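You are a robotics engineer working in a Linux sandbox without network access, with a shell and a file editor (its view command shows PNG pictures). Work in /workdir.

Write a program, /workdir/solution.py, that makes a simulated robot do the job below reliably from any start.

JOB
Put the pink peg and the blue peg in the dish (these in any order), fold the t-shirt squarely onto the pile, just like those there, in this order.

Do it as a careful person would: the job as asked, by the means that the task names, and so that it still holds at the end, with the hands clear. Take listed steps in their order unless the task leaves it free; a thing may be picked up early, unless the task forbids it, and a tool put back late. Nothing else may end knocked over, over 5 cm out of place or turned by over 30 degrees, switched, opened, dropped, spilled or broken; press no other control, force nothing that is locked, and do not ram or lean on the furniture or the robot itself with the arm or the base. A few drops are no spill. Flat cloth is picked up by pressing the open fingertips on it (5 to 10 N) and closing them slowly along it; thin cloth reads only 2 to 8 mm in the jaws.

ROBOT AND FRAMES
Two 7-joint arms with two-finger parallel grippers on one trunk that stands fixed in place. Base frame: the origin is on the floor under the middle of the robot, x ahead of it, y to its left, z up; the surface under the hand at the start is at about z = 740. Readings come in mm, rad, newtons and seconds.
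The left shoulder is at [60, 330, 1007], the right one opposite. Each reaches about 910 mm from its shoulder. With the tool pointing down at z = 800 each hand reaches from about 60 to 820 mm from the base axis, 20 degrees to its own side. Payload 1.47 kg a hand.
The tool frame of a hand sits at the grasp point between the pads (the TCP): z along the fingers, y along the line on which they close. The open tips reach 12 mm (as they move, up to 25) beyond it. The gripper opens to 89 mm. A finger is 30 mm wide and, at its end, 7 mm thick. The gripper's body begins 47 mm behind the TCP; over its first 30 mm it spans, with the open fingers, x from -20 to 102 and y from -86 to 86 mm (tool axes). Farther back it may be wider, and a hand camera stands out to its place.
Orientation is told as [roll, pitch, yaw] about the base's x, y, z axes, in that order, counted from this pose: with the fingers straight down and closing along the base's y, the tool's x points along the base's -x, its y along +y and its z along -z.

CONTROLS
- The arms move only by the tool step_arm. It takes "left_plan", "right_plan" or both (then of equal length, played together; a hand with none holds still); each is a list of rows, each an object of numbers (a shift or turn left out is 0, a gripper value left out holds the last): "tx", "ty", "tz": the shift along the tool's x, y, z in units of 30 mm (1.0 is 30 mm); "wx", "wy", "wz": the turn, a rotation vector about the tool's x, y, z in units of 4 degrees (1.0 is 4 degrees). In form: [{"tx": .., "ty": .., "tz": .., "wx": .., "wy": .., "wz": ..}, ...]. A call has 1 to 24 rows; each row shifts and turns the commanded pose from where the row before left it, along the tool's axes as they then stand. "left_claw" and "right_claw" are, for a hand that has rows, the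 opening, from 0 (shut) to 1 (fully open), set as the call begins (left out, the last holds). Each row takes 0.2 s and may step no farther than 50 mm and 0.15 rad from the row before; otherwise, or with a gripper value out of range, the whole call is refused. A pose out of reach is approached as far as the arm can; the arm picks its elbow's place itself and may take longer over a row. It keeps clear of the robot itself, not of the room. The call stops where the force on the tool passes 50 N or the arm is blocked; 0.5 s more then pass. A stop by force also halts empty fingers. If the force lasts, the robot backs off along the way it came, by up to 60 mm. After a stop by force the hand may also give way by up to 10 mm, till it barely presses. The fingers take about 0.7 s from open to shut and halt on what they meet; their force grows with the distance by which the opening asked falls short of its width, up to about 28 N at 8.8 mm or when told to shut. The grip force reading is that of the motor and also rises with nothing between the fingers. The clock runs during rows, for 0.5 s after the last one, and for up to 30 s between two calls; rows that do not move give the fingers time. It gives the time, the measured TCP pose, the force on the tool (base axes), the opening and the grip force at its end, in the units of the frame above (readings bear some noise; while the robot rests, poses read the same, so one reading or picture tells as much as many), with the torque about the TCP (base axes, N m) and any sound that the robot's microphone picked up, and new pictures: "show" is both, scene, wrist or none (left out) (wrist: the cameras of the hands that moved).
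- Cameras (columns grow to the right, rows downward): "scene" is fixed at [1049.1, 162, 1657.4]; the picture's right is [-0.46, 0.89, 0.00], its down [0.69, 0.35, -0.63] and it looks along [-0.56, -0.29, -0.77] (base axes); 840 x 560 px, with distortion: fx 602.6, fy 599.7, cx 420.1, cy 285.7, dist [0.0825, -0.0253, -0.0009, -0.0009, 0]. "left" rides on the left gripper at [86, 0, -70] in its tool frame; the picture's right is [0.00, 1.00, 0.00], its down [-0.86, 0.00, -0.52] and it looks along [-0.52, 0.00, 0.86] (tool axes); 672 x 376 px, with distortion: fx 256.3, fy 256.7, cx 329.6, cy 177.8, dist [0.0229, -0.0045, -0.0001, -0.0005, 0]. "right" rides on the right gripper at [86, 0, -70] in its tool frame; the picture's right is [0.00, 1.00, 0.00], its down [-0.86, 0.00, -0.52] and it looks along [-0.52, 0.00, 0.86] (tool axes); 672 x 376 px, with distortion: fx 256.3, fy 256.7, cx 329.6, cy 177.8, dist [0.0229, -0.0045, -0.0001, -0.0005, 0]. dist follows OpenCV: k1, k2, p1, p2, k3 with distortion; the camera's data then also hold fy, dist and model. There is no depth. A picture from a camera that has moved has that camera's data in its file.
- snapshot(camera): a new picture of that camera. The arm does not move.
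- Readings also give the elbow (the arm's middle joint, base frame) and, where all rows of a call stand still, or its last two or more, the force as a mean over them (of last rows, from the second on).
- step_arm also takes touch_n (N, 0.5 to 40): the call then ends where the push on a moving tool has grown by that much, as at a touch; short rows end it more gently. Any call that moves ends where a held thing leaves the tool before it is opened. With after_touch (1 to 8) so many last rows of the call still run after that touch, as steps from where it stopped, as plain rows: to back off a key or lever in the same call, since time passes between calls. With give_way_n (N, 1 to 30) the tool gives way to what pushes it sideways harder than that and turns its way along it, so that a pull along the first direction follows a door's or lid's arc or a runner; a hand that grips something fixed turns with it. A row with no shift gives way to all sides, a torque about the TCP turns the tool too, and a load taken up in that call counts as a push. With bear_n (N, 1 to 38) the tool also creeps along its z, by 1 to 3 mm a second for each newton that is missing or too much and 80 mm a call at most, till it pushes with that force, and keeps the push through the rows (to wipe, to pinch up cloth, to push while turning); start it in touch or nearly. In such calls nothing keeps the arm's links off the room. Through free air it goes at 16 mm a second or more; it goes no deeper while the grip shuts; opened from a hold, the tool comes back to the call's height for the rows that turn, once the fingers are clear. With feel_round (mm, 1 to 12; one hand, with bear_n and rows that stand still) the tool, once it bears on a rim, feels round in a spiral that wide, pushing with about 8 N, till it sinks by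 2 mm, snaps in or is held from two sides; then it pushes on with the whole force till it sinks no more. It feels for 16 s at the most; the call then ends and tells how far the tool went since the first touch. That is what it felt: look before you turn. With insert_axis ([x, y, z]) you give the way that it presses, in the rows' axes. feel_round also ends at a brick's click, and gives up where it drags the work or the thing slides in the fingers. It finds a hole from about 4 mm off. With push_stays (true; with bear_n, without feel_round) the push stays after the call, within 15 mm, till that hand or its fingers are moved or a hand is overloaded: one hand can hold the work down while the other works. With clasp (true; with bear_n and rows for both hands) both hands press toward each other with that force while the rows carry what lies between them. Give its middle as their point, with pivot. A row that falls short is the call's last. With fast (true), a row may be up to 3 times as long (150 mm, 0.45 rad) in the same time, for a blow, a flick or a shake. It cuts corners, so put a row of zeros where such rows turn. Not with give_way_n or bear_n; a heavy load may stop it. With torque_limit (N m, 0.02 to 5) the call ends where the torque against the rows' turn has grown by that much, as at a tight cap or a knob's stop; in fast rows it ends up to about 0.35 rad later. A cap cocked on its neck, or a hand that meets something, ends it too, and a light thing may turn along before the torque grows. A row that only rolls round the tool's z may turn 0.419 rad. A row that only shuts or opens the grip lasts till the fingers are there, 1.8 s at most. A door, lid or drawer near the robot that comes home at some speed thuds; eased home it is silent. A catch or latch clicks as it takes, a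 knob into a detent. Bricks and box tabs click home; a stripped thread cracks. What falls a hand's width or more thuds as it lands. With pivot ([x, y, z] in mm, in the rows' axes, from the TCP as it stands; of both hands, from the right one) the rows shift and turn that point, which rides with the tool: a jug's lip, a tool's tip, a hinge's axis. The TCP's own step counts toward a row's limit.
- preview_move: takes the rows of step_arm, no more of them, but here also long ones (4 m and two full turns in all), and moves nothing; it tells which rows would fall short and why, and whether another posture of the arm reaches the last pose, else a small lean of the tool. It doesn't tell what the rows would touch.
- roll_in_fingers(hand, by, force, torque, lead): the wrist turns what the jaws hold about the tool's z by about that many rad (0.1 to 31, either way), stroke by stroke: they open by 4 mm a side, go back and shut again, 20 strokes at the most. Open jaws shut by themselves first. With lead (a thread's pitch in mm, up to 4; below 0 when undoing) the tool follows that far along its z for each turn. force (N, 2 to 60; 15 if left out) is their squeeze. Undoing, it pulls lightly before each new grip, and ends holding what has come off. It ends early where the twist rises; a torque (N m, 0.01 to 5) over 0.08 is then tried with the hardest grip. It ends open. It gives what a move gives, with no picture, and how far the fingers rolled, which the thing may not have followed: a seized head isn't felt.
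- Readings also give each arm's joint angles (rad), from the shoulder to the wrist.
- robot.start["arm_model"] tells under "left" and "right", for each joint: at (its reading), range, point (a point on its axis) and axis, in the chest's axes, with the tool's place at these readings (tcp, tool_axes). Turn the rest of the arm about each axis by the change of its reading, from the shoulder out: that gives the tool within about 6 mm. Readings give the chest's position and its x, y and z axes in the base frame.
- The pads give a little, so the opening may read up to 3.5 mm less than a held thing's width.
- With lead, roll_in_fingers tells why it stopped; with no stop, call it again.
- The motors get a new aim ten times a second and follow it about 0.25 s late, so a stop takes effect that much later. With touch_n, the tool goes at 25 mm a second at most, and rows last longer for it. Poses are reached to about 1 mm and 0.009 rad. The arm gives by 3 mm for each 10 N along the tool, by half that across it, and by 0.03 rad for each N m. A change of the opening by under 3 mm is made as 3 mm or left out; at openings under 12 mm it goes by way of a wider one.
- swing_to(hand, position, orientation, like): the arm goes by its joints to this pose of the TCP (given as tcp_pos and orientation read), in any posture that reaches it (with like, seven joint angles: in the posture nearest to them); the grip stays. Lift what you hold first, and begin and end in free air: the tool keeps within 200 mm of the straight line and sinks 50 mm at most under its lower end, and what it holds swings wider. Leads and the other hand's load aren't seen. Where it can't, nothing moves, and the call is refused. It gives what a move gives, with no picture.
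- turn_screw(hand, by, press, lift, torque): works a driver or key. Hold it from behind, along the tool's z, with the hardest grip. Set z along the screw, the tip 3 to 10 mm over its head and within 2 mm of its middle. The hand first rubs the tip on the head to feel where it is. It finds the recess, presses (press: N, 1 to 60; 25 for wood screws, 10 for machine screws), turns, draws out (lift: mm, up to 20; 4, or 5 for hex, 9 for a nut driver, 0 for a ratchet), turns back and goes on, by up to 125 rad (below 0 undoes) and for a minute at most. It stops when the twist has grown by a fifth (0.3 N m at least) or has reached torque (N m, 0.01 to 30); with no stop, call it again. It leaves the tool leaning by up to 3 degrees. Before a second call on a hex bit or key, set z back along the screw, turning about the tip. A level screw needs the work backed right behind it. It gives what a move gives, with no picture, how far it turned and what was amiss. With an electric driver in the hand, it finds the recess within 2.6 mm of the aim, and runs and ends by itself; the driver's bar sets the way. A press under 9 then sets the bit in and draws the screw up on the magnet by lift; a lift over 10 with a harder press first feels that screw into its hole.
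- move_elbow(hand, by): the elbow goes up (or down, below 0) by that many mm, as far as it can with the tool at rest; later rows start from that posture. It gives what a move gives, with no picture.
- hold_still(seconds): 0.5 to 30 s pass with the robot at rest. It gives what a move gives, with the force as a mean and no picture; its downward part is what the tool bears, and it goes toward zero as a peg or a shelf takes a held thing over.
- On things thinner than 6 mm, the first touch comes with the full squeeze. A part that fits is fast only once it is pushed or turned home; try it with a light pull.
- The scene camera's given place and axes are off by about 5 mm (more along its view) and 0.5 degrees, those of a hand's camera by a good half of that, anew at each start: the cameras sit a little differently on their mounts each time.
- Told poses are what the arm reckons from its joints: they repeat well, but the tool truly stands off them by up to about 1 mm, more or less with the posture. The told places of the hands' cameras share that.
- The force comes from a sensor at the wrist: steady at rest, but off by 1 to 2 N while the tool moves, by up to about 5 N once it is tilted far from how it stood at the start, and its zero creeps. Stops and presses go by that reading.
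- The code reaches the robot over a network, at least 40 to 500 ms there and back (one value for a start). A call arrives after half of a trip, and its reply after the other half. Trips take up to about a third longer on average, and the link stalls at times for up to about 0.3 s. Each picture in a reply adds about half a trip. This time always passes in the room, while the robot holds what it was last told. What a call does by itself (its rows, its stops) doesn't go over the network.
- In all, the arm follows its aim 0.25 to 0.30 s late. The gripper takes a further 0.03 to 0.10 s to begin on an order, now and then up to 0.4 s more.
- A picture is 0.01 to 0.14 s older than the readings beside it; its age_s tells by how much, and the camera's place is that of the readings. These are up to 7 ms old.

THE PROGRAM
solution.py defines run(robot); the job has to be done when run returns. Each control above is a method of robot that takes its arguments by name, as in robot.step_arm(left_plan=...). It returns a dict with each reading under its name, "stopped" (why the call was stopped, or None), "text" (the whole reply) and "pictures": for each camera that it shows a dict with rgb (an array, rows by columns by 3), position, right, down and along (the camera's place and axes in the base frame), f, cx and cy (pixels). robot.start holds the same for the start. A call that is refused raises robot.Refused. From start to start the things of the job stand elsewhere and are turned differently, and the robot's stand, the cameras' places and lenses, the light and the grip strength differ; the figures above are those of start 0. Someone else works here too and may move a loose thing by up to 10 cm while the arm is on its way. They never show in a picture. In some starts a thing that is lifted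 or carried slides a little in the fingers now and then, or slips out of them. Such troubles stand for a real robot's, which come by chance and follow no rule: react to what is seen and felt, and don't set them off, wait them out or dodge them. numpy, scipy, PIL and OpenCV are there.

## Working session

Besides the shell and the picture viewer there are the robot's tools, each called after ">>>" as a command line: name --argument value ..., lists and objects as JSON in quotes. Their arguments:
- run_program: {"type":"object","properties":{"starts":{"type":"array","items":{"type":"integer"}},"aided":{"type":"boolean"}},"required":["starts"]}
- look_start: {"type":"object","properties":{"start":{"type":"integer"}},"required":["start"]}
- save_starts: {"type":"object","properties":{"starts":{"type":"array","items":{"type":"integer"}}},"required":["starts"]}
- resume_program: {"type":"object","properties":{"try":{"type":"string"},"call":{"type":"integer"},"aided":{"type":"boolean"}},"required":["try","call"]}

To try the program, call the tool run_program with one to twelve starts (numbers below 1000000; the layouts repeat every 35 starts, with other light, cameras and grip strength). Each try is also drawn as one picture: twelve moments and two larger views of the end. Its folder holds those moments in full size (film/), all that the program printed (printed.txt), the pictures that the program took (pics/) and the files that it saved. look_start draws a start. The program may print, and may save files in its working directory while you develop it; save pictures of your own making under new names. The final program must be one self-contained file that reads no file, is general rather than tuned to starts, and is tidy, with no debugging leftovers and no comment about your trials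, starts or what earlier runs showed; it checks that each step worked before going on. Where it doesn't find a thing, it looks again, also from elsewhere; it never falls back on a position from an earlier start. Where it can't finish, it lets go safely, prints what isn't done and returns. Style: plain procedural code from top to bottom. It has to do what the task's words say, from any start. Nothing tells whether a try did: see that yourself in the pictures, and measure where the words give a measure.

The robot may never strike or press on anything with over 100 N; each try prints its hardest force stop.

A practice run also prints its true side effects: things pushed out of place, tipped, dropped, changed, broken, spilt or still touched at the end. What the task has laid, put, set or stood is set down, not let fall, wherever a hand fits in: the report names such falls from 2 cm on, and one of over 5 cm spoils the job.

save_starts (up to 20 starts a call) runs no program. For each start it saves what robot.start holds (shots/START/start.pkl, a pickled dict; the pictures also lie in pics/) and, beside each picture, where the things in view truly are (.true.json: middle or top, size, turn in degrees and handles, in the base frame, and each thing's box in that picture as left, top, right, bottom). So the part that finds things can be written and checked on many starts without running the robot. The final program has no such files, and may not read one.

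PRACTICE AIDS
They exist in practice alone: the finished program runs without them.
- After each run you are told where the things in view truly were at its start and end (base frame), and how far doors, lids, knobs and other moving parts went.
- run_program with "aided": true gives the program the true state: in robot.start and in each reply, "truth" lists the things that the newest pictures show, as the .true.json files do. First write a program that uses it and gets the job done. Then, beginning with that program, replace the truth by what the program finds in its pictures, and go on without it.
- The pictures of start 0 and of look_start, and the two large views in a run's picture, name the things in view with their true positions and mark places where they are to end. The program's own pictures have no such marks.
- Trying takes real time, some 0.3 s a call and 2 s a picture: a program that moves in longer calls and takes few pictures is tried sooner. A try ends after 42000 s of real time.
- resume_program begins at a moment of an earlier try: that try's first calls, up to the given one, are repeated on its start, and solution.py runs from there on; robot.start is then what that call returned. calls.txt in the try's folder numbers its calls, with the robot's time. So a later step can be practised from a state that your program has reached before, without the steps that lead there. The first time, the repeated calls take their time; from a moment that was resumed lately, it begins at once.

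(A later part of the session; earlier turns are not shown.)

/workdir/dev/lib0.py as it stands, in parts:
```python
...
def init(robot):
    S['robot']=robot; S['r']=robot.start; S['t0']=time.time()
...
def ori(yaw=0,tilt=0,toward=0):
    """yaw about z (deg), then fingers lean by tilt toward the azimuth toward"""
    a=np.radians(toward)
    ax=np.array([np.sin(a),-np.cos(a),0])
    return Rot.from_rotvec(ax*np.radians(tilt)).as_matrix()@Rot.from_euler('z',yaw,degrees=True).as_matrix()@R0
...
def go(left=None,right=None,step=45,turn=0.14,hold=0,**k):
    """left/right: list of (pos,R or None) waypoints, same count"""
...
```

View /workdir/viz/a.jpg

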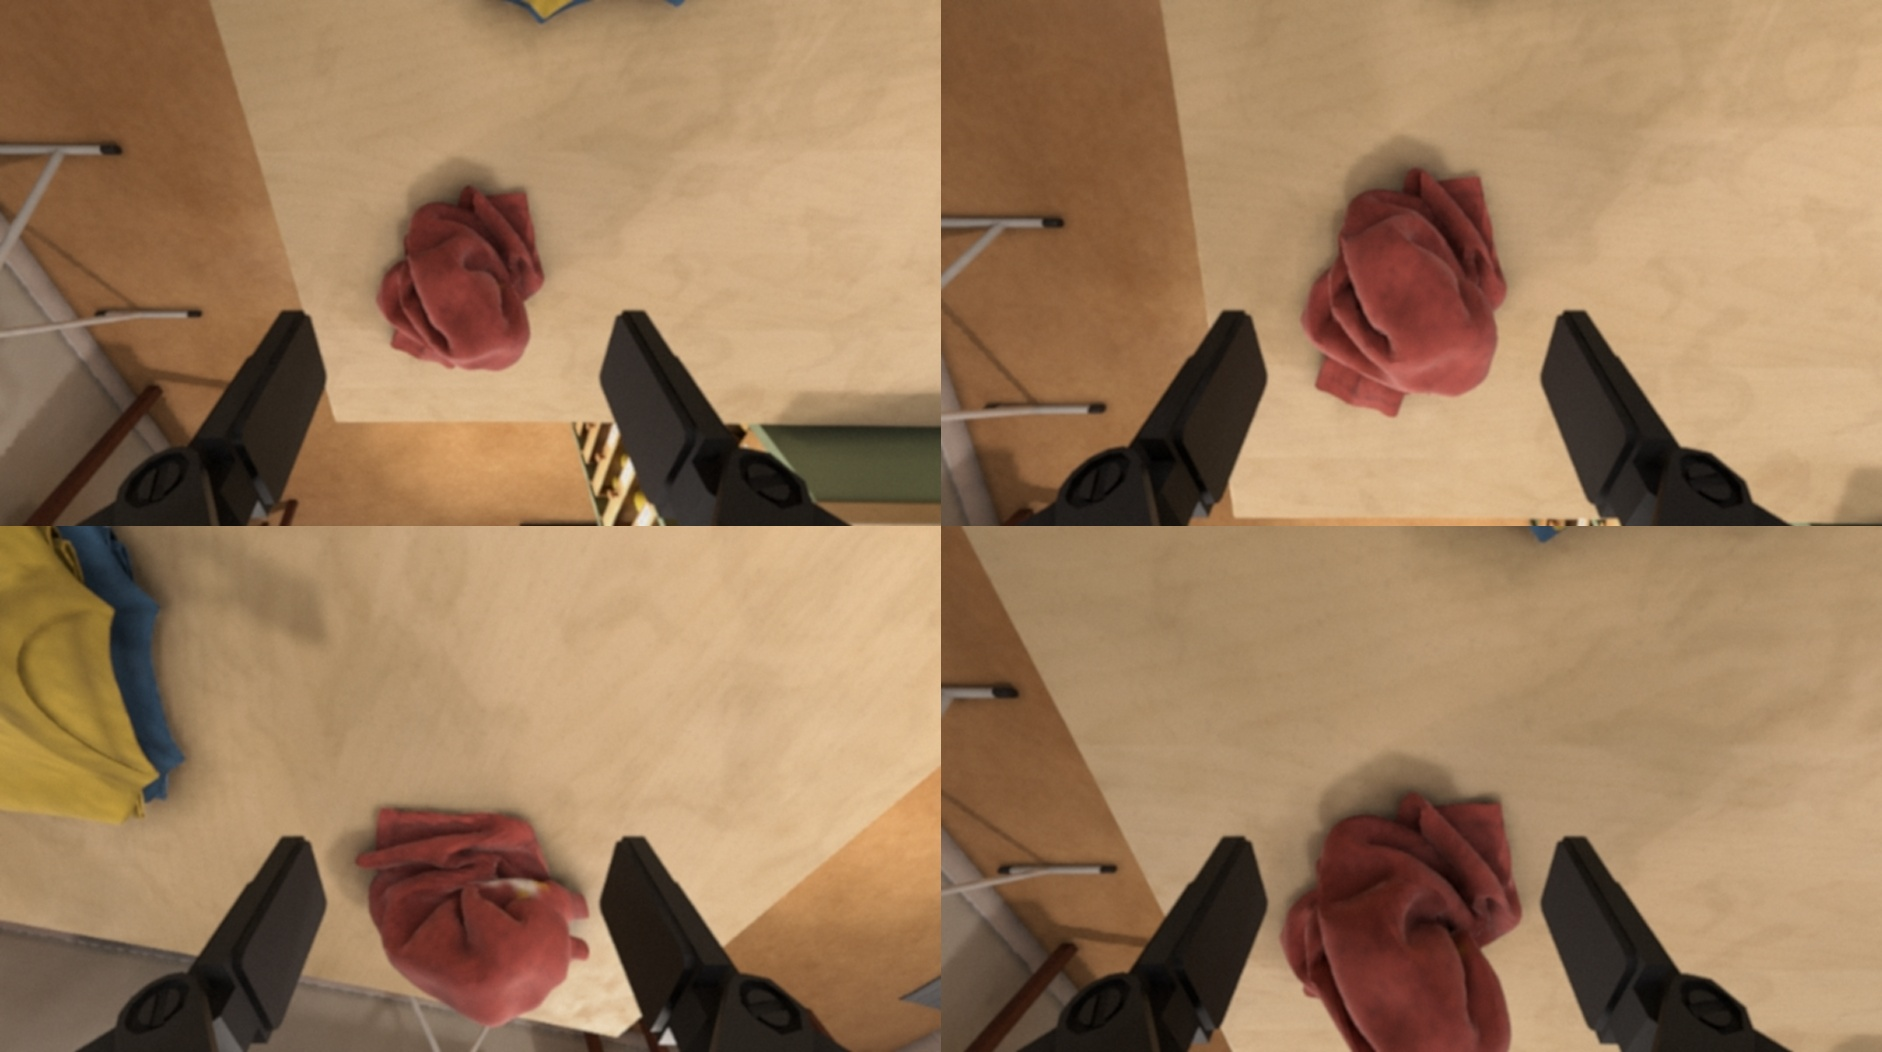

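```bash
cd /workdir; cat > solution.py <<'EOF'
import sys,os; sys.path.insert(0,'/workdir/dev')
from lib0 import *
def run(robot):
    init(robot)
    print(os.getcwd(),time.time())
    go(right=([450,-50,800],ori(0)),left=([300,450,1100],None))
    for c in (1,0.75,0.5,0.35,0.2,0.0):
        go(right=([450,-50,775],None),right_claw=c,hold=3)
        r=go(right=([450,-50,745],None),step=5,touch_n=4)
        r=go(right=(None,None),hold=3)
        print('CAL',c,r['right_gripper_width'],r['right_tcp_pos'],r['right_wrist_force'])
    for c in (1,0.5):
        go(right=([450,-50,772],None),right_claw=c,hold=3)
        r=go(right=(None,None),hold=5,bear_n=7)
        r=go(right=(None,None),hold=5,bear_n=7,right_claw=0); print(r['text'])
    go(right=([450,-50,772],None),right_claw=0.5,hold=3)
    r=go(right=(None,None),hold=5,bear_n=7)
    r=go(right=(None,None),hold=0,right_claw=0)
    r=go(right=([450,-50,800],None),right_claw=1)
    print(time.time())
EOF
```

```text
(no output)
```

>>> run_program --starts '[0,35,70,105,140,175,210,245,280,315,350,385]' --aided true

```text
start 0: the program ran to its end; ended at 52 s after 29 calls; force stops 0; side effects: none; picture: runs/004_start0/film.png
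truly, at the start (base frame, mm): pink peg middle [292.0, 283.0, 754.0], turned -133.0 degrees; line dish top [521.0, 309.0, 744.0], turned -58.0 degrees; blue peg middle [343.0, 235.0, 754.0], turned -133.0 degrees; red t-shirt middle [714.0, -459.0, 772.0], its own corners (two of the hem, then the upper outer ends) [[643.0, -495.0, 741.0], [706.0, -459.0, 741.0], [799.0, -530.0, 741.0], [633.0, -411.0, 741.0]], the middle of its top edge [800.0, -446.0, 745.0], 21% lying open; dish middle [521.0, 309.0, 760.0], turned -58.0 degrees; wooden mat middle [318.0, 259.0, 743.0], turned -133.0 degrees; folded yellow t-shirt middle [353.0, -369.0, 771.0], turned -82.0 degrees; folded blue t-shirt middle [364.0, -359.0, 750.0], turned -85.0 degrees
truly, at the end (base frame, mm): pink peg middle [292.0, 283.0, 754.0], turned -133.0 degrees; line dish top [521.0, 309.0, 744.0], turned -58.0 degrees; blue peg middle [343.0, 235.0, 754.0], turned -133.0 degrees; red t-shirt middle [714.0, -459.0, 772.0], its own corners (two of the hem, then the upper outer ends) [[643.0, -495.0, 741.0], [706.0, -459.0, 741.0], [799.0, -530.0, 741.0], [633.0, -411.0, 741.0]], the middle of its top edge [800.0, -446.0, 745.0], 21% lying open; folded blue t-shirt middle [364.0, -359.0, 750.0], turned -85.0 degrees; folded yellow t-shirt middle [353.0, -369.0, 771.0], turned -82.0 degrees; wooden mat middle [318.0, 259.0, 743.0], turned -133.0 degrees; dish middle [521.0, 309.0, 760.0], turned -58.0 degrees
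] err 10.0 F[-0.4, -3.1, 8.9] w 0.0 g 23.3 
t: 39.2
left_tcp_pos: [300.9, 449.0, 1100.4]
left_orientation: [0.0, 0.0, 0.0]
left_wrist_force: [0.1, 0.2, -0.2]
left_mean force: [0.03, 0.16, -0.13]
left_moment: [-0.03, 0.01, 0.0]
left_gripper_width: 88.7
left_gripper_force: 0.1
left_joint angles: [0.717, -1.011, -0.606, 2.211, -0.52, 1.813, -2.913]
left_elbow: [-89.9, 501.0, 1198.9]
right_tcp_pos: [451.4, -50.2, 764.3]
right_orientation: [0.002, -0.005, -0.002]
right_wrist_force: [-0.4, -3.1, 8.9]
right_mean force: [-0.03, -2.47, 7.43]
right_moment: [-0.03, 0.12, 0.02]
right_gripper_width: 0.0
right_gripper_force: 23.3
right_joint angles: [0.887, 0.391, -0.262, 2.203, 0.182, 0.564, -2.649]
right_elbow: [171.1, -216.1, 1259.0]
right joints allow a turn about the tool's z of: [6.283, -1.222]
chest position: [-0.2, 0.0, 1007.0]
chest axes: [[1.0, 0.0, 0.0001], [0.0, 1.0, 0.0], [-0.0001, 0.0, 1.0]]
go t=40.8 real=2.6 right [448.5, -50.0, 768.0] err 4.3 F[-0.1, 0.0, -0.2] w 44.8 g 0.1 
go t=42.8 real=3.5 right [448.8, -49.3, 763.6] err 4.5 F[-3.6, -2.1, 8.4] w 45.2 g 1.6 
go t=45.3 real=5.2 right [449.7, -49.8, 764.5] err 1.4 F[-0.4, -1.0, 7.3] w 0.0 g 22.6 
t: 45.3
left_tcp_pos: [300.9, 449.1, 1100.4]
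left_orientation: [0.0, 0.0, 0.0]
left_wrist_force: [0.1, 0.2, -0.2]
left_mean force: [0.06, 0.2, -0.16]
left_moment: [-0.04, 0.02, 0.0]
left_gripper_width: 88.7
left_gripper_force: 0.0
left_joint angles: [0.717, -1.011, -0.606, 2.211, -0.52, 1.813, -2.913]
left_elbow: [-89.9, 501.0, 1198.9]
right_tcp_pos: [449.7, -49.8, 764.5]
right_orientation: [0.002, -0.002, 0.0]
right_wrist_force: [-0.4, -1.0, 7.3]
right_mean force: [-0.38, -1.01, 7.02]
right_moment: [-0.02, 0.08, -0.01]
right_gripper_width: 0.0
right_gripper_force: 22.6
right_joint angles: [0.881, 0.387, -0.253, 2.206, 0.18, 0.564, -2.648]
right_elbow: [171.1, -216.9, 1258.9]
right joints allow a turn about the tool's z of: [6.283, -1.222]
chest position: [-0.2, 0.0, 1007.0]
chest axes: [[1.0, 0.0, 0.0001], [0.0, 1.0, 0.0], [-0.0001, 0.0, 1.0]]
go t=46.9 real=2.9 right [449.2, -50.4, 769.1] err 3.0 F[-0.1, 0.1, -0.1] w 44.1 g 0.1 
go t=48.9 real=3.7 right [449.5, -49.9, 763.7] err 5.4 F[-2.3, -1.8, 8.0] w 44.8 g 1.3 
go t=50.5 real=4.1 right [450.0, -50.8, 764.5] err 1.3 F[-0.9, -0.2, 1.7] w 0.0 g 21.8 stopped in row 1 (right hand): the held thing left the tool; the commanded pose is now the measured one
go t=52.1 real=2.5 right [450.6, -50.0, 799.9] err 0.6 F[-0.1, 0.1, -0.2] w 88.7 g 0.0 
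1798408276.4025328

start 35: the program ran to its end; ended at 48 s after 29 calls; force stops 0; side effects: none; picture: runs/004_start35/film.png
truly, at the start (base frame, mm): pink peg middle [292.0, 283.0, 754.0], turned -133.0 degrees; line dish top [521.0, 309.0, 744.0], turned -58.0 degrees; blue peg middle [343.0, 236.0, 754.0], turned -133.0 degrees; red t-shirt middle [714.0, -459.0, 772.0], its own corners (two of the hem, then the upper outer ends) [[644.0, -495.0, 741.0], [706.0, -458.0, 741.0], [799.0, -529.0, 741.0], [633.0, -411.0, 741.0]], the middle of its top edge [800.0, -446.0, 745.0], 21% lying open; folded yellow t-shirt middle [353.0, -369.0, 771.0], turned -82.0 degrees; folded blue t-shirt middle [364.0, -359.0, 750.0], turned -85.0 degrees; wooden mat middle [318.0, 259.0, 743.0], turned -133.0 degrees; dish middle [521.0, 309.0, 760.0], turned -58.0 degrees
truly, at the end (base frame, mm): pink peg middle [292.0, 283.0, 754.0], turned -133.0 degrees; line dish top [521.0, 309.0, 744.0], turned -58.0 degrees; blue peg middle [343.0, 236.0, 754.0], turned -133.0 degrees; red t-shirt middle [714.0, -459.0, 772.0], its own corners (two of the hem, then the upper outer ends) [[644.0, -495.0, 741.0], [706.0, -458.0, 741.0], [799.0, -529.0, 741.0], [633.0, -411.0, 741.0]], the middle of its top edge [800.0, -446.0, 745.0], 21% lying open; folded blue t-shirt middle [364.0, -359.0, 750.0], turned -85.0 degrees; folded yellow t-shirt middle [353.0, -369.0, 771.0], turned -82.0 degrees; wooden mat middle [318.0, 259.0, 743.0], turned -133.0 degrees; dish middle [521.0, 309.0, 760.0], turned -58.0 degrees
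ight [450.9, -49.9, 755.3] err 17.1 F[-0.2, 0.2, 0.1] w 88.9 g 0.1 
go t=36.3 real=5.1 right [451.1, -51.0, 764.2] err 9.0 F[-2.0, -3.0, 8.9] w 0.0 g 21.8 
t: 36.3
left_tcp_pos: [300.2, 449.2, 1100.7]
left_orientation: [0.0, 0.002, 0.002]
left_wrist_force: [0.0, 0.2, 0.3]
left_mean force: [0.09, 0.15, 0.17]
left_moment: [-0.02, 0.0, 0.0]
left_gripper_width: 88.9
left_gripper_force: 0.1
left_joint angles: [0.805, -1.061, -0.623, 2.201, -0.56, 1.861, -2.848]
left_elbow: [-81.0, 520.9, 1187.0]
right_tcp_pos: [451.1, -51.0, 764.2]
right_orientation: [0.0, -0.001, 0.0]
right_wrist_force: [-2.0, -3.0, 8.9]
right_mean force: [-1.38, -2.7, 7.19]
right_moment: [-0.11, 0.03, 0.03]
right_gripper_width: 0.0
right_gripper_force: 21.8
right_joint angles: [1.234, 0.463, -0.609, 2.185, 0.457, 0.616, -2.845]
right_elbow: [143.9, -180.3, 1249.9]
right joints allow a turn about the tool's z of: [6.283, -1.222]
chest position: [-0.1, -0.2, 1007.0]
chest axes: [[1.0, 0.0, 0.0002], [0.0, 1.0, 0.0001], [-0.0002, -0.0001, 1.0]]
go t=37.8 real=2.6 right [449.5, -48.8, 769.4] err 2.9 F[-0.3, 0.0, 0.2] w 44.4 g 0.1 
go t=39.6 real=3.3 right [449.3, -48.2, 763.5] err 5.9 F[-2.7, -0.8, 6.2] w 44.4 g 0.3 
go t=42.1 real=4.2 right [449.8, -49.1, 764.3] err 1.3 F[0.6, 0.3, 5.7] w 0.0 g 21.0 
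t: 42.1
left_tcp_pos: [300.3, 449.2, 1100.6]
left_orientation: [0.0, 0.002, 0.002]
left_wrist_force: [0.1, 0.1, 0.1]
left_mean force: [0.14, 0.13, 0.09]
left_moment: [-0.02, 0.02, 0.0]
left_gripper_width: 88.9
left_gripper_force: 0.1
left_joint angles: [0.805, -1.061, -0.623, 2.201, -0.56, 1.861, -2.848]
left_elbow: [-81.0, 520.9, 1187.0]
right_tcp_pos: [449.8, -49.1, 764.3]
right_orientation: [0.002, -0.001, 0.0]
right_wrist_force: [0.6, 0.3, 5.7]
right_mean force: [0.21, 0.04, 6.66]
right_moment: [-0.12, -0.02, 0.02]
right_gripper_width: 0.0
right_gripper_force: 21.0
right_joint angles: [1.229, 0.459, -0.599, 2.187, 0.45, 0.613, -2.838]
right_elbow: [145.0, -181.0, 1250.0]
right joints allow a turn about the tool's z of: [6.283, -1.222]
chest position: [-0.0, -0.1, 1007.0]
chest axes: [[1.0, 0.0, 0.0], [0.0, 1.0, 0.0], [0.0, 0.0, 1.0]]
go t=43.5 real=2.6 right [449.5, -49.3, 769.8] err 2.4 F[0.2, 0.6, 0.5] w 44.0 g 0.2 
go t=45.4 real=3.4 right [450.0, -49.9, 763.6] err 6.2 F[-1.1, -0.1, 6.6] w 44.4 g 1.4 
go t=46.8 real=3.2 right [450.1, -50.0, 764.2] err 0.6 F[-1.3, -1.6, 10.1] w 0.0 g 20.6 
go t=48.2 real=2.4 right [449.4, -50.5, 796.3] err 3.8 F[-0.2, 0.1, 0.3] w 88.9 g 0.0 
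1798408236.5647414

start 70: the program ran to its end; ended at 51 s after 29 calls; force stops 0; side effects: none; picture: runs/004_start70/film.png
truly, at the start (base frame, mm): pink peg middle [292.0, 283.0, 754.0], turned -133.0 degrees; line dish top [521.0, 309.0, 744.0], turned -58.0 degrees; blue peg middle [343.0, 236.0, 754.0], turned -133.0 degrees; red t-shirt middle [714.0, -459.0, 772.0], its own corners (two of the hem, then the upper outer ends) [[644.0, -495.0, 741.0], [706.0, -458.0, 741.0], [799.0, -529.0, 741.0], [633.0, -411.0, 741.0]], the middle of its top edge [800.0, -446.0, 745.0], 21% lying open; wooden mat middle [318.0, 259.0, 743.0], turned -133.0 degrees; dish middle [521.0, 309.0, 760.0], turned -58.0 degrees; folded yellow t-shirt middle [353.0, -369.0, 771.0], turned -82.0 degrees; folded blue t-shirt middle [364.0, -359.0, 750.0], turned -85.0 degrees
truly, at the end (base frame, mm): pink peg middle [292.0, 283.0, 754.0], turned -133.0 degrees; line dish top [521.0, 309.0, 744.0], turned -58.0 degrees; blue peg middle [343.0, 236.0, 754.0], turned -133.0 degrees; red t-shirt middle [714.0, -459.0, 772.0], its own corners (two of the hem, then the upper outer ends) [[644.0, -495.0, 741.0], [706.0, -458.0, 741.0], [799.0, -529.0, 741.0], [633.0, -411.0, 741.0]], the middle of its top edge [800.0, -446.0, 745.0], 21% lying open; folded blue t-shirt middle [364.0, -359.0, 750.0], turned -85.0 degrees; folded yellow t-shirt middle [353.0, -369.0, 771.0], turned -82.0 degrees; wooden mat middle [318.0, 259.0, 743.0], turned -133.0 degrees; dish middle [521.0, 309.0, 760.0], turned -58.0 degrees
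 right [450.2, -50.4, 754.4] err 17.7 F[-0.3, 0.0, 0.0] w 88.7 g 0.1 
go t=37.9 real=5.4 right [452.2, -49.5, 764.3] err 10.1 F[0.2, 0.7, 6.9] w 0.0 g 23.0 
t: 37.9
left_tcp_pos: [299.6, 450.7, 1099.3]
left_orientation: [0.0, 0.0, 0.002]
left_wrist_force: [0.0, -0.1, -0.3]
left_mean force: [0.08, -0.2, -0.06]
left_moment: [0.01, 0.0, 0.0]
left_gripper_width: 88.7
left_gripper_force: 0.1
left_joint angles: [0.773, -1.049, -0.62, 2.21, -0.55, 1.843, -2.873]
left_elbow: [-85.0, 514.0, 1190.1]
right_tcp_pos: [452.2, -49.5, 764.3]
right_orientation: [0.003, -0.003, -0.003]
right_wrist_force: [0.2, 0.7, 6.9]
right_mean force: [0.29, 0.65, 6.56]
right_moment: [0.02, 0.14, -0.01]
right_gripper_width: 0.0
right_gripper_force: 23.0
right_joint angles: [1.244, 0.469, -0.618, 2.182, 0.469, 0.616, -2.852]
right_elbow: [143.0, -178.1, 1248.7]
right joints allow a turn about the tool's z of: [6.283, -1.222]
chest position: [-0.1, 0.0, 1006.9]
chest axes: [[1.0, 0.0, 0.0001], [0.0, 1.0, 0.0], [-0.0001, 0.0, 1.0]]
go t=39.4 real=3.0 right [447.5, -50.7, 767.3] err 5.4 F[-0.3, -0.3, 0.2] w 44.1 g 0.0 
go t=41.4 real=3.0 right [447.8, -50.8, 763.5] err 3.8 F[-1.8, -0.9, 5.0] w 44.7 g 1.1 
go t=44.0 real=4.1 right [448.9, -51.3, 764.1] err 1.3 F[-1.0, -2.1, 8.2] w 0.0 g 21.4 
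t: 44.0
left_tcp_pos: [299.5, 450.6, 1099.3]
left_orientation: [0.0, 0.0, 0.002]
left_wrist_force: [0.0, -0.1, 0.1]
left_mean force: [0.0, -0.16, -0.04]
left_moment: [0.02, -0.01, 0.0]
left_gripper_width: 88.7
left_gripper_force: 0.1
left_joint angles: [0.773, -1.049, -0.62, 2.21, -0.55, 1.843, -2.873]
left_elbow: [-85.0, 514.0, 1190.1]
right_tcp_pos: [448.9, -51.3, 764.1]
right_orientation: [0.0, 0.0, 0.0]
right_wrist_force: [-1.0, -2.1, 8.2]
right_mean force: [-0.45, -1.7, 7.03]
right_moment: [-0.03, 0.01, 0.01]
right_gripper_width: 0.0
right_gripper_force: 21.4
right_joint angles: [1.241, 0.459, -0.613, 2.194, 0.457, 0.614, -2.845]
right_elbow: [142.8, -180.9, 1251.0]
right joints allow a turn about the tool's z of: [6.283, -1.222]
chest position: [-0.1, 0.0, 1006.9]
chest axes: [[1.0, 0.0, 0.0001], [0.0, 1.0, 0.0], [-0.0001, 0.0, 1.0]]
go t=45.5 real=2.7 right [449.1, -49.9, 769.2] err 2.9 F[-0.2, -0.1, -0.4] w 44.7 g 0.1 
go t=48.1 real=3.9 right [449.2, -47.8, 763.6] err 6.0 F[-1.4, 0.8, 5.2] w 44.4 g 0.4 
go t=49.6 real=2.4 right [450.1, -49.3, 764.3] err 1.9 F[-0.1, -1.9, 8.2] w 0.0 g 23.2 
go t=51.2 real=2.6 right [448.7, -50.7, 796.4] err 3.9 F[0.2, -0.1, -0.2] w 88.7 g 0.0 
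1798408239.3267207

start 105: the program ran to its end; ended at 56 s after 29 calls; force stops 1, the hardest at 50 N; side effects: none; picture: runs/004_start105/film.png
truly, at the start (base frame, mm): pink peg middle [292.0, 283.0, 754.0], turned -133.0 degrees; line dish top [521.0, 309.0, 744.0], turned -58.0 degrees; blue peg middle [343.0, 236.0, 754.0], turned -133.0 degrees; red t-shirt middle [714.0, -459.0, 772.0], its own corners (two of the hem, then the upper outer ends) [[644.0, -495.0, 741.0], [706.0, -458.0, 741.0], [799.0, -529.0, 741.0], [633.0, -411.0, 741.0]], the middle of its top edge [800.0, -446.0, 745.0], 21% lying open; folded yellow t-shirt middle [353.0, -369.0, 771.0], turned -82.0 degrees; wooden mat middle [318.0, 259.0, 743.0], turned -133.0 degrees; folded blue t-shirt middle [364.0, -359.0, 750.0], turned -85.0 degrees; dish middle [521.0, 309.0, 760.0], turned -58.0 degrees
truly, at the end (base frame, mm): pink peg middle [292.0, 283.0, 754.0], turned -133.0 degrees; line dish top [521.0, 309.0, 744.0], turned -58.0 degrees; blue peg middle [343.0, 236.0, 754.0], turned -133.0 degrees; red t-shirt middle [714.0, -459.0, 772.0], its own corners (two of the hem, then the upper outer ends) [[644.0, -495.0, 741.0], [706.0, -458.0, 741.0], [799.0, -529.0, 741.0], [633.0, -411.0, 741.0]], the middle of its top edge [800.0, -446.0, 745.0], 21% lying open; folded blue t-shirt middle [364.0, -359.0, 750.0], turned -85.0 degrees; folded yellow t-shirt middle [353.0, -369.0, 771.0], turned -82.0 degrees; wooden mat middle [318.0, 259.0, 743.0], turned -133.0 degrees; dish middle [521.0, 309.0, 760.0], turned -58.0 degrees
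ed one
t: 42.0
left_tcp_pos: [300.4, 448.1, 1100.2]
left_orientation: [0.0, 0.0, 0.0]
left_wrist_force: [0.3, -0.1, -0.1]
left_moment: [0.01, 0.04, 0.0]
left_gripper_width: 88.8
left_gripper_force: 0.0
left_joint angles: [0.831, -1.077, -0.627, 2.203, -0.571, 1.871, -2.829]
left_elbow: [-77.9, 526.1, 1183.1]
right_tcp_pos: [452.3, -50.8, 764.3]
right_orientation: [0.0, -0.002, 0.0]
right_wrist_force: [-0.7, -0.2, 1.5]
right_moment: [-0.02, 0.05, 0.0]
right_gripper_width: 0.0
right_gripper_force: 22.6
right_joint angles: [1.248, 0.471, -0.625, 2.18, 0.471, 0.621, -2.855]
right_elbow: [142.9, -177.9, 1249.1]
right joints allow a turn about the tool's z of: [6.283, -1.222]
chest position: [0.1, -0.0, 1007.1]
chest axes: [[1.0, 0.0, 0.0], [0.0, 1.0, 0.0], [0.0, 0.0, 1.0]]
stops so far: 1, the hardest at 50 N
stopped in row 1 (right hand): the force on the tool passed its limit at 50 N (the readings are from after the stop); the commanded pose is now the measured one
go t=43.8 real=2.9 right [450.2, -50.6, 772.2] err 0.7 F[-0.2, 0.0, 0.0] w 44.0 g 0.1 
go t=45.9 real=3.1 right [450.7, -50.6, 763.6] err 8.6 F[-2.5, -2.3, 8.9] w 44.8 g 1.6 
go t=48.6 real=6.3 right [451.0, -50.5, 764.3] err 0.8 F[-0.5, -0.9, 6.9] w 0.0 g 22.0 
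t: 48.6
left_tcp_pos: [300.4, 448.1, 1100.2]
left_orientation: [0.0, 0.0, 0.0]
left_wrist_force: [0.3, 0.1, -0.1]
left_mean force: [0.25, 0.0, -0.07]
left_moment: [-0.01, 0.04, 0.0]
left_gripper_width: 88.8
left_gripper_force: 0.1
left_joint angles: [0.831, -1.077, -0.627, 2.203, -0.571, 1.871, -2.829]
left_elbow: [-77.9, 526.1, 1183.1]
right_tcp_pos: [451.0, -50.5, 764.3]
right_orientation: [0.0, 0.0, -0.005]
right_wrist_force: [-0.5, -0.9, 6.9]
right_mean force: [-0.66, -1.24, 7.06]
right_moment: [-0.06, 0.06, 0.0]
right_gripper_width: 0.0
right_gripper_force: 22.0
right_joint angles: [1.243, 0.466, -0.616, 2.183, 0.464, 0.62, -2.845]
right_elbow: [143.0, -179.0, 1249.9]
right joints allow a turn about the tool's z of: [6.283, -1.222]
chest position: [0.0, -0.0, 1007.1]
chest axes: [[1.0, 0.0, 0.0001], [0.0, 1.0, 0.0], [-0.0001, 0.0, 1.0]]
stops so far: 1, the hardest at 50 N
go t=50.5 real=3.4 right [448.9, -49.8, 769.5] err 2.7 F[0.1, 0.0, -0.2] w 44.0 g 0.0 
go t=52.6 real=3.8 right [449.3, -49.7, 763.5] err 6.0 F[-0.2, -0.7, 4.5] w 44.0 g 0.1 
go t=54.4 real=4.6 right [449.9, -49.9, 764.4] err 1.1 F[-1.1, -1.3, 8.6] w 0.0 g 21.0 
go t=56.1 real=2.6 right [449.1, -50.4, 796.9] err 3.3 F[0.2, 0.0, -0.1] w 88.8 g 0.2 
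1798408240.9342213

start 140: the program ran to its end; ended at 46 s after 29 calls; force stops 1, the hardest at 50 N; side effects: none; picture: runs/004_start140/film.png
truly, at the start (base frame, mm): pink peg middle [292.0, 283.0, 754.0], turned -133.0 degrees; line dish top [521.0, 309.0, 744.0], turned -58.0 degrees; blue peg middle [343.0, 236.0, 754.0], turned -133.0 degrees; red t-shirt middle [714.0, -459.0, 772.0], its own corners (two of the hem, then the upper outer ends) [[644.0, -495.0, 741.0], [706.0, -458.0, 741.0], [799.0, -529.0, 741.0], [633.0, -411.0, 741.0]], the middle of its top edge [800.0, -446.0, 745.0], 21% lying open; folded yellow t-shirt middle [353.0, -369.0, 771.0], turned -82.0 degrees; folded blue t-shirt middle [364.0, -359.0, 750.0], turned -85.0 degrees; wooden mat middle [318.0, 259.0, 743.0], turned -133.0 degrees; dish middle [521.0, 309.0, 760.0], turned -58.0 degrees
truly, at the end (base frame, mm): pink peg middle [292.0, 283.0, 754.0], turned -133.0 degrees; line dish top [521.0, 309.0, 744.0], turned -58.0 degrees; blue peg middle [343.0, 236.0, 754.0], turned -133.0 degrees; red t-shirt middle [714.0, -459.0, 772.0], its own corners (two of the hem, then the upper outer ends) [[644.0, -495.0, 741.0], [706.0, -458.0, 741.0], [799.0, -529.0, 741.0], [633.0, -411.0, 741.0]], the middle of its top edge [800.0, -446.0, 745.0], 21% lying open; folded blue t-shirt middle [364.0, -359.0, 750.0], turned -85.0 degrees; folded yellow t-shirt middle [353.0, -369.0, 771.0], turned -82.0 degrees; wooden mat middle [318.0, 259.0, 743.0], turned -133.0 degrees; dish middle [521.0, 309.0, 760.0], turned -58.0 degrees
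er_width: 88.8
left_gripper_force: 0.1
left_joint angles: [0.787, -1.051, -0.623, 2.206, -0.553, 1.847, -2.864]
left_elbow: [-83.1, 517.0, 1189.0]
right_tcp_pos: [451.6, -48.8, 764.3]
right_orientation: [0.003, -0.003, -0.003]
right_wrist_force: [1.2, -0.5, 6.9]
right_mean force: [1.06, -0.33, 6.93]
right_moment: [0.0, 0.14, 0.02]
right_gripper_width: 0.0
right_gripper_force: 20.9
right_joint angles: [2.761, -0.716, -2.107, 2.136, -0.892, 0.808, -1.909]
right_elbow: [273.9, -366.9, 1211.1]
right joints allow a turn about the tool's z of: [5.061, -1.222]
chest position: [0.1, 0.1, 1007.1]
chest axes: [[1.0, 0.0, 0.0001], [0.0, 1.0, 0.0], [-0.0001, 0.0, 1.0]]
go t=37.3 real=3.0 right [448.3, -51.4, 767.2] err 5.3 F[0.2, -0.1, 0.0] w 44.4 g 0.0 
go t=39.1 real=4.4 right [448.4, -51.4, 763.5] err 3.7 F[-1.4, -0.9, 3.6] w 45.3 g 0.9 
go t=40.7 real=4.4 right [448.4, -51.9, 764.2] err 0.9 F[0.4, -0.2, 0.2] w 0.0 g 22.6 stopped in row 2 (right hand): the force on the tool passed its limit at 50 N (the readings are from after the stop); the commanded pose is now the measured one
t: 40.7
left_tcp_pos: [301.2, 449.5, 1099.6]
left_orientation: [0.0, 0.0, 0.0]
left_wrist_force: [0.2, -0.2, 0.1]
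left_mean force: [0.19, -0.14, 0.07]
left_moment: [0.02, 0.03, 0.0]
left_gripper_width: 88.8
left_gripper_force: 0.1
left_joint angles: [0.787, -1.051, -0.623, 2.206, -0.553, 1.847, -2.864]
left_elbow: [-83.1, 517.0, 1189.0]
right_tcp_pos: [448.4, -51.9, 764.2]
right_orientation: [0.0, 0.0, 0.003]
right_wrist_force: [0.4, -0.2, 0.2]
right_mean force: [0.48, 0.32, 1.36]
right_moment: [0.02, 0.05, 0.01]
right_gripper_width: 0.0
right_gripper_force: 22.6
right_joint angles: [2.747, -0.714, -2.094, 2.15, -0.897, 0.813, -1.911]
right_elbow: [273.0, -369.2, 1211.1]
right joints allow a turn about the tool's z of: [5.061, -1.222]
chest position: [0.2, 0.1, 1007.1]
chest axes: [[1.0, 0.0, 0.0], [0.0, 1.0, 0.0], [0.0, 0.0, 1.0]]
stops so far: 1, the hardest at 50 N
stopped in row 2 (right hand): the force on the tool passed its limit at 50 N (the readings are from after the stop); the commanded pose is now the measured one
go t=42.1 real=2.5 right [450.6, -48.9, 772.4] err 1.3 F[0.0, 0.1, -0.1] w 44.1 g 0.0 
go t=43.9 real=4.0 right [451.0, -49.2, 763.4] err 9.0 F[-2.3, -2.4, 7.9] w 44.7 g 2.2 
go t=45.3 real=2.8 right [451.2, -49.9, 764.1] err 1.0 F[-1.5, -3.0, 10.7] w 0.0 g 22.7 
go t=46.2 real=2.7 right [448.7, -49.2, 797.0] err 3.4 F[0.2, 0.3, -0.1] w 88.8 g 0.1 
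1798408235.6878996

start 175: the program ran to its end; ended at 45 s after 29 calls; force stops 1, the hardest at 50 N; side effects: none; picture: runs/004_start175/film.png
truly, at the start (base frame, mm): pink peg middle [292.0, 283.0, 754.0], turned -133.0 degrees; line dish top [521.0, 309.0, 744.0], turned -58.0 degrees; blue peg middle [343.0, 236.0, 754.0], turned -133.0 degrees; red t-shirt middle [714.0, -459.0, 772.0], its own corners (two of the hem, then the upper outer ends) [[644.0, -495.0, 741.0], [706.0, -458.0, 741.0], [799.0, -529.0, 741.0], [633.0, -411.0, 741.0]], the middle of its top edge [800.0, -446.0, 745.0], 21% lying open; folded yellow t-shirt middle [353.0, -369.0, 771.0], turned -82.0 degrees; dish middle [521.0, 309.0, 760.0], turned -58.0 degrees; wooden mat middle [318.0, 259.0, 743.0], turned -133.0 degrees; folded blue t-shirt middle [364.0, -359.0, 750.0], turned -85.0 degrees
truly, at the end (base frame, mm): pink peg middle [292.0, 283.0, 754.0], turned -133.0 degrees; line dish top [521.0, 309.0, 744.0], turned -58.0 degrees; blue peg middle [343.0, 236.0, 754.0], turned -133.0 degrees; red t-shirt middle [714.0, -459.0, 772.0], its own corners (two of the hem, then the upper outer ends) [[644.0, -495.0, 741.0], [706.0, -458.0, 741.0], [799.0, -529.0, 741.0], [633.0, -411.0, 741.0]], the middle of its top edge [800.0, -446.0, 745.0], 21% lying open; folded blue t-shirt middle [364.0, -359.0, 750.0], turned -85.0 degrees; folded yellow t-shirt middle [353.0, -369.0, 771.0], turned -82.0 degrees; wooden mat middle [318.0, 259.0, 743.0], turned -133.0 degrees; dish middle [521.0, 309.0, 760.0], turned -58.0 degrees
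left_tcp_pos: [301.1, 448.9, 1100.0]
left_orientation: [-0.002, 0.002, 0.001]
left_wrist_force: [0.3, -0.1, 0.0]
left_moment: [0.01, 0.05, 0.0]
left_gripper_width: 88.8
left_gripper_force: 0.1
left_joint angles: [0.791, -1.051, -0.623, 2.204, -0.552, 1.85, -2.861]
left_elbow: [-81.9, 517.1, 1189.9]
right_tcp_pos: [451.2, -49.4, 764.5]
right_orientation: [-0.004, 0.002, -0.002]
right_wrist_force: [0.5, -0.4, 0.3]
right_moment: [0.06, 0.05, 0.01]
right_gripper_width: 0.0
right_gripper_force: 17.1
right_joint angles: [1.265, 0.476, -0.639, 2.176, 0.478, 0.63, -2.855]
right_elbow: [141.0, -176.0, 1248.0]
right joints allow a turn about the tool's z of: [6.283, -1.222]
chest position: [-0.1, -0.0, 1006.9]
chest axes: [[1.0, 0.0, -0.0001], [0.0, 1.0, 0.0], [0.0001, 0.0, 1.0]]
stops so far: 1, the hardest at 50 N
stopped in row 1 (right hand): the force on the tool passed its limit at 50 N (the readings are from after the stop); the commanded pose is now the measured one
go t=34.5 real=2.0 right [449.8, -49.8, 771.8] err 0.3 F[0.6, -0.2, 0.3] w 44.8 g 0.1 
go t=36.8 real=7.4 right [451.1, -48.7, 763.3] err 8.7 F[-2.0, 0.1, 7.1] w 44.4 g 0.6 
go t=39.4 real=5.7 right [451.1, -49.9, 763.9] err 1.3 F[0.5, 0.2, 5.4] w 0.0 g 23.0 
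t: 39.4
left_tcp_pos: [300.9, 448.9, 1100.0]
left_orientation: [-0.002, 0.002, 0.001]
left_wrist_force: [0.1, -0.2, 0.0]
left_mean force: [0.17, -0.13, 0.0]
left_moment: [0.01, 0.02, 0.0]
left_gripper_width: 88.8
left_gripper_force: 0.0
left_joint angles: [0.791, -1.051, -0.623, 2.204, -0.552, 1.85, -2.861]
left_elbow: [-81.9, 517.1, 1189.9]
right_tcp_pos: [451.1, -49.9, 763.9]
right_orientation: [0.0, 0.0, 0.0]
right_wrist_force: [0.5, 0.2, 5.4]
right_mean force: [0.27, -0.01, 6.38]
right_moment: [0.03, 0.09, 0.01]
right_gripper_width: 0.0
right_gripper_force: 23.0
right_joint angles: [1.253, 0.471, -0.627, 2.182, 0.473, 0.621, -2.855]
right_elbow: [143.0, -177.0, 1249.0]
right joints allow a turn about the tool's z of: [6.283, -1.222]
chest position: [-0.3, -0.0, 1006.9]
chest axes: [[1.0, 0.0, 0.0001], [0.0, 1.0, 0.0], [-0.0001, 0.0, 1.0]]
stops so far: 1, the hardest at 50 N
go t=40.7 real=3.1 right [449.3, -50.3, 769.4] err 2.7 F[0.6, -0.6, 0.4] w 44.4 g 0.0 
go t=42.5 real=3.9 right [450.0, -50.3, 763.2] err 6.2 F[-1.9, -2.3, 7.9] w 44.8 g 1.4 
go t=43.9 real=3.2 right [450.5, -50.8, 763.9] err 1.0 F[-1.5, -2.7, 10.6] w 0.0 g 22.6 
go t=45.1 real=2.8 right [448.5, -49.9, 795.9] err 4.4 F[0.4, 0.0, 0.2] w 88.3 g 0.2 
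1798408230.0593069

start 210: the program ran to its end; ended at 46 s after 29 calls; force stops 1, the hardest at 50 N; side effects: none; picture: runs/004_start210/film.png
truly, at the start (base frame, mm): pink peg middle [292.0, 283.0, 754.0], turned -133.0 degrees; line dish top [521.0, 309.0, 744.0], turned -58.0 degrees; blue peg middle [343.0, 236.0, 754.0], turned -133.0 degrees; red t-shirt middle [714.0, -459.0, 772.0], its own corners (two of the hem, then the upper outer ends) [[644.0, -495.0, 741.0], [706.0, -458.0, 741.0], [799.0, -529.0, 741.0], [633.0, -411.0, 741.0]], the middle of its top edge [800.0, -446.0, 745.0], 21% lying open; folded yellow t-shirt middle [353.0, -369.0, 771.0], turned -82.0 degrees; folded blue t-shirt middle [364.0, -359.0, 750.0], turned -85.0 degrees; dish middle [521.0, 309.0, 760.0], turned -58.0 degrees; wooden mat middle [318.0, 259.0, 743.0], turned -133.0 degrees
truly, at the end (base frame, mm): pink peg middle [292.0, 283.0, 754.0], turned -133.0 degrees; line dish top [521.0, 309.0, 744.0], turned -58.0 degrees; blue peg middle [343.0, 236.0, 754.0], turned -133.0 degrees; red t-shirt middle [714.0, -459.0, 772.0], its own corners (two of the hem, then the upper outer ends) [[644.0, -495.0, 741.0], [706.0, -458.0, 741.0], [799.0, -529.0, 741.0], [633.0, -411.0, 741.0]], the middle of its top edge [800.0, -446.0, 745.0], 21% lying open; folded blue t-shirt middle [364.0, -359.0, 750.0], turned -85.0 degrees; folded yellow t-shirt middle [353.0, -369.0, 771.0], turned -82.0 degrees; wooden mat middle [318.0, 259.0, 743.0], turned -133.0 degrees; dish middle [521.0, 309.0, 760.0], turned -58.0 degrees
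eft_tcp_pos: [300.6, 449.6, 1100.6]
left_orientation: [0.0, 0.0, 0.002]
left_wrist_force: [-0.3, -0.5, 0.9]
left_moment: [0.07, -0.04, 0.0]
left_gripper_width: 88.8
left_gripper_force: 0.0
left_joint angles: [0.688, -0.993, -0.597, 2.213, -0.504, 1.801, -2.934]
left_elbow: [-93.0, 494.2, 1203.1]
right_tcp_pos: [453.8, -51.0, 765.3]
right_orientation: [-0.002, 0.002, -0.007]
right_wrist_force: [-1.0, -1.2, 2.3]
right_moment: [0.01, -0.04, 0.0]
right_gripper_width: 24.7
right_gripper_force: 0.0
right_joint angles: [1.244, 0.473, -0.627, 2.173, 0.469, 0.632, -2.852]
right_elbow: [144.0, -178.1, 1249.1]
right joints allow a turn about the tool's z of: [6.283, -1.222]
chest position: [-0.0, -0.2, 1007.0]
chest axes: [[1.0, 0.0, 0.0], [0.0, 1.0, 0.0], [0.0, 0.0, 1.0]]
stops so far: 1, the hardest at 50 N
stopped in row 1 (right hand): the force on the tool passed its limit at 50 N (the readings are from after the stop); the commanded pose is now the measured one
go t=35.2 real=2.2 right [449.5, -49.7, 770.3] err 1.8 F[-0.5, 0.2, -0.2] w 44.9 g 0.0 
go t=37.6 real=4.4 right [450.4, -49.2, 763.7] err 6.7 F[-0.7, 0.3, 6.5] w 44.4 g 0.0 
go t=40.0 real=6.0 right [450.3, -49.9, 764.6] err 1.1 F[0.9, -0.1, 5.2] w 0.0 g 22.8 
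t: 40.0
left_tcp_pos: [300.6, 449.6, 1100.6]
left_orientation: [0.0, 0.0, 0.002]
left_wrist_force: [-0.3, -0.6, 1.1]
left_mean force: [-0.25, -0.44, 0.87]
left_moment: [0.09, -0.05, 0.0]
left_gripper_width: 88.8
left_gripper_force: 0.0
left_joint angles: [0.688, -0.993, -0.597, 2.213, -0.504, 1.801, -2.934]
left_elbow: [-93.0, 494.2, 1203.1]
right_tcp_pos: [450.3, -49.9, 764.6]
right_orientation: [0.004, -0.002, -0.009]
right_wrist_force: [0.9, -0.1, 5.2]
right_mean force: [-0.15, -0.88, 6.07]
right_moment: [-0.05, -0.04, 0.01]
right_gripper_width: 0.0
right_gripper_force: 22.8
right_joint angles: [1.243, 0.463, -0.614, 2.187, 0.466, 0.616, -2.841]
right_elbow: [142.9, -180.0, 1250.0]
right joints allow a turn about the tool's z of: [6.283, -1.222]
chest position: [-0.0, -0.2, 1007.0]
chest axes: [[1.0, 0.0, 0.0], [0.0, 1.0, 0.0], [0.0, 0.0, 1.0]]
stops so far: 1, the hardest at 50 N
go t=41.4 real=2.6 right [449.1, -49.8, 769.5] err 2.7 F[-0.4, 0.1, -0.1] w 43.9 g 0.2 
go t=43.2 real=4.6 right [448.8, -49.3, 763.8] err 5.7 F[-2.1, 0.1, 5.3] w 44.4 g 0.8 
go t=45.0 real=4.5 right [449.7, -50.2, 764.5] err 1.5 F[-1.3, -2.0, 9.1] w 0.0 g 22.2 
go t=46.4 real=3.0 right [449.0, -50.2, 797.1] err 3.1 F[-0.3, -0.1, 0.2] w 88.8 g 0.1 
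1798408269.8829155

start 245: the program ran to its end; ended at 49 s after 29 calls; force stops 0; side effects: none; picture: runs/004_start245/film.png
truly, at the start (base frame, mm): pink peg middle [292.0, 283.0, 754.0], turned -133.0 degrees; line dish top [521.0, 309.0, 744.0], turned -58.0 degrees; blue peg middle [343.0, 236.0, 754.0], turned -133.0 degrees; red t-shirt middle [714.0, -459.0, 772.0], its own corners (two of the hem, then the upper outer ends) [[644.0, -495.0, 741.0], [706.0, -458.0, 741.0], [799.0, -529.0, 741.0], [633.0, -411.0, 741.0]], the middle of its top edge [800.0, -446.0, 745.0], 21% lying open; wooden mat middle [318.0, 259.0, 743.0], turned -133.0 degrees; dish middle [521.0, 309.0, 760.0], turned -58.0 degrees; folded yellow t-shirt middle [353.0, -369.0, 771.0], turned -82.0 degrees; folded blue t-shirt middle [364.0, -359.0, 750.0], turned -85.0 degrees
truly, at the end (base frame, mm): pink peg middle [292.0, 283.0, 754.0], turned -133.0 degrees; line dish top [521.0, 309.0, 744.0], turned -58.0 degrees; blue peg middle [343.0, 236.0, 754.0], turned -133.0 degrees; red t-shirt middle [714.0, -459.0, 772.0], its own corners (two of the hem, then the upper outer ends) [[644.0, -495.0, 741.0], [706.0, -458.0, 741.0], [799.0, -529.0, 741.0], [633.0, -411.0, 741.0]], the middle of its top edge [800.0, -446.0, 745.0], 21% lying open; folded blue t-shirt middle [364.0, -359.0, 750.0], turned -85.0 degrees; folded yellow t-shirt middle [353.0, -369.0, 771.0], turned -82.0 degrees; wooden mat middle [318.0, 259.0, 743.0], turned -133.0 degrees; dish middle [521.0, 309.0, 760.0], turned -58.0 degrees
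.5, -49.8, 754.3] err 17.6 F[0.1, 0.1, -0.1] w 88.5 g 0.1 
go t=36.7 real=3.8 right [452.2, -49.6, 764.5] err 10.3 F[0.5, -1.2, 6.0] w 0.0 g 21.9 
t: 36.7
left_tcp_pos: [301.4, 448.2, 1099.8]
left_orientation: [-0.002, 0.0, 0.002]
left_wrist_force: [0.0, 0.2, -0.2]
left_mean force: [-0.06, 0.2, -0.15]
left_moment: [-0.03, -0.01, 0.0]
left_gripper_width: 88.9
left_gripper_force: 0.1
left_joint angles: [0.81, -1.063, -0.625, 2.204, -0.562, 1.857, -2.843]
left_elbow: [-80.0, 522.0, 1186.9]
right_tcp_pos: [452.2, -49.6, 764.5]
right_orientation: [0.002, -0.002, -0.003]
right_wrist_force: [0.5, -1.2, 6.0]
right_mean force: [0.42, -1.17, 6.63]
right_moment: [-0.11, 0.14, 0.02]
right_gripper_width: 0.0
right_gripper_force: 21.9
right_joint angles: [1.262, 0.475, -0.637, 2.178, 0.485, 0.625, -2.862]
right_elbow: [142.1, -176.1, 1248.1]
right joints allow a turn about the tool's z of: [6.283, -1.222]
chest position: [-0.1, 0.1, 1007.0]
chest axes: [[1.0, 0.0, 0.0001], [0.0, 1.0, 0.0], [-0.0001, 0.0, 1.0]]
go t=38.2 real=2.6 right [448.2, -50.1, 768.2] err 4.2 F[0.4, -0.2, 0.1] w 44.5 g 0.0 
go t=40.0 real=2.6 right [448.1, -49.6, 763.6] err 4.6 F[-0.1, -0.2, 5.1] w 44.8 g 0.9 
go t=42.7 real=3.9 right [448.7, -50.0, 764.4] err 1.1 F[-0.5, -0.4, 6.5] w 0.0 g 22.9 
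t: 42.7
left_tcp_pos: [301.4, 448.2, 1099.8]
left_orientation: [-0.002, 0.0, 0.002]
left_wrist_force: [-0.1, 0.1, 0.0]
left_mean force: [-0.06, 0.17, -0.08]
left_moment: [-0.02, -0.02, 0.0]
left_gripper_width: 88.9
left_gripper_force: 0.1
left_joint angles: [0.81, -1.063, -0.625, 2.204, -0.562, 1.857, -2.843]
left_elbow: [-80.0, 522.0, 1186.9]
right_tcp_pos: [448.7, -50.0, 764.4]
right_orientation: [0.0, 0.0, -0.003]
right_wrist_force: [-0.5, -0.4, 6.5]
right_mean force: [-0.6, -0.39, 6.42]
right_moment: [-0.02, 0.06, 0.0]
right_gripper_width: 0.0
right_gripper_force: 22.9
right_joint angles: [1.26, 0.466, -0.63, 2.189, 0.473, 0.62, -2.85]
right_elbow: [141.0, -178.0, 1250.0]
right joints allow a turn about the tool's z of: [6.283, -1.222]
chest position: [-0.1, 0.1, 1007.0]
chest axes: [[1.0, 0.0, 0.0001], [0.0, 1.0, 0.0], [-0.0001, 0.0, 1.0]]
go t=44.2 real=2.5 right [449.4, -50.6, 769.5] err 2.6 F[0.2, -0.1, 0.2] w 44.5 g 0.1 
go t=46.0 real=2.8 right [449.5, -50.1, 763.7] err 5.8 F[-2.5, -1.1, 5.9] w 44.8 g 0.9 
go t=47.7 real=2.8 right [450.5, -50.9, 764.3] err 1.4 F[-1.3, -1.9, 8.7] w 0.0 g 22.8 
go t=49.1 real=3.2 right [449.0, -49.7, 796.6] err 3.6 F[0.2, 0.1, 0.0] w 88.9 g 0.1 
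1798408271.5395267

start 280: the program ran to its end; ended at 47 s after 29 calls; force stops 0; side effects: none; picture: runs/004_start280/film.png
truly, at the start (base frame, mm): pink peg middle [292.0, 283.0, 754.0], turned -133.0 degrees; line dish top [521.0, 309.0, 744.0], turned -58.0 degrees; blue peg middle [343.0, 235.0, 754.0], turned -133.0 degrees; red t-shirt middle [714.0, -459.0, 772.0], its own corners (two of the hem, then the upper outer ends) [[643.0, -495.0, 741.0], [706.0, -459.0, 741.0], [799.0, -530.0, 741.0], [633.0, -411.0, 741.0]], the middle of its top edge [800.0, -446.0, 745.0], 21% lying open; dish middle [521.0, 309.0, 760.0], turned -58.0 degrees; wooden mat middle [318.0, 259.0, 743.0], turned -133.0 degrees; folded yellow t-shirt middle [353.0, -369.0, 771.0], turned -82.0 degrees; folded blue t-shirt middle [364.0, -359.0, 750.0], turned -85.0 degrees
truly, at the end (base frame, mm): pink peg middle [292.0, 283.0, 754.0], turned -133.0 degrees; line dish top [521.0, 309.0, 744.0], turned -58.0 degrees; blue peg middle [343.0, 235.0, 754.0], turned -133.0 degrees; red t-shirt middle [714.0, -459.0, 772.0], its own corners (two of the hem, then the upper outer ends) [[643.0, -495.0, 741.0], [706.0, -459.0, 741.0], [799.0, -530.0, 741.0], [633.0, -411.0, 741.0]], the middle of its top edge [800.0, -446.0, 745.0], 21% lying open; folded blue t-shirt middle [364.0, -359.0, 750.0], turned -85.0 degrees; folded yellow t-shirt middle [353.0, -369.0, 771.0], turned -82.0 degrees; wooden mat middle [318.0, 259.0, 743.0], turned -133.0 degrees; dish middle [521.0, 309.0, 760.0], turned -58.0 degrees
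0.2, 6.9] w 0.0 g 22.8 
t: 36.3
left_tcp_pos: [300.8, 449.6, 1099.8]
left_orientation: [0.0, 0.0, 0.002]
left_wrist_force: [-0.1, -0.3, -0.1]
left_mean force: [-0.02, -0.3, 0.07]
left_moment: [0.05, -0.01, 0.01]
left_gripper_width: 88.9
left_gripper_force: 0.1
left_joint angles: [0.689, -0.995, -0.599, 2.215, -0.508, 1.799, -2.932]
left_elbow: [-92.9, 494.1, 1202.9]
right_tcp_pos: [451.5, -49.5, 764.3]
right_orientation: [0.004, -0.004, -0.005]
right_wrist_force: [0.8, 0.2, 6.9]
right_mean force: [0.58, 0.75, 6.4]
right_moment: [-0.01, 0.08, 0.01]
right_gripper_width: 0.0
right_gripper_force: 22.8
right_joint angles: [1.026, 0.412, -0.398, 2.196, 0.29, 0.576, -2.723]
right_elbow: [161.4, -202.0, 1256.0]
right joints allow a turn about the tool's z of: [6.283, -1.222]
chest position: [-0.1, 0.0, 1006.9]
chest axes: [[1.0, 0.0, 0.0001], [0.0, 1.0, 0.0], [-0.0001, 0.0, 1.0]]
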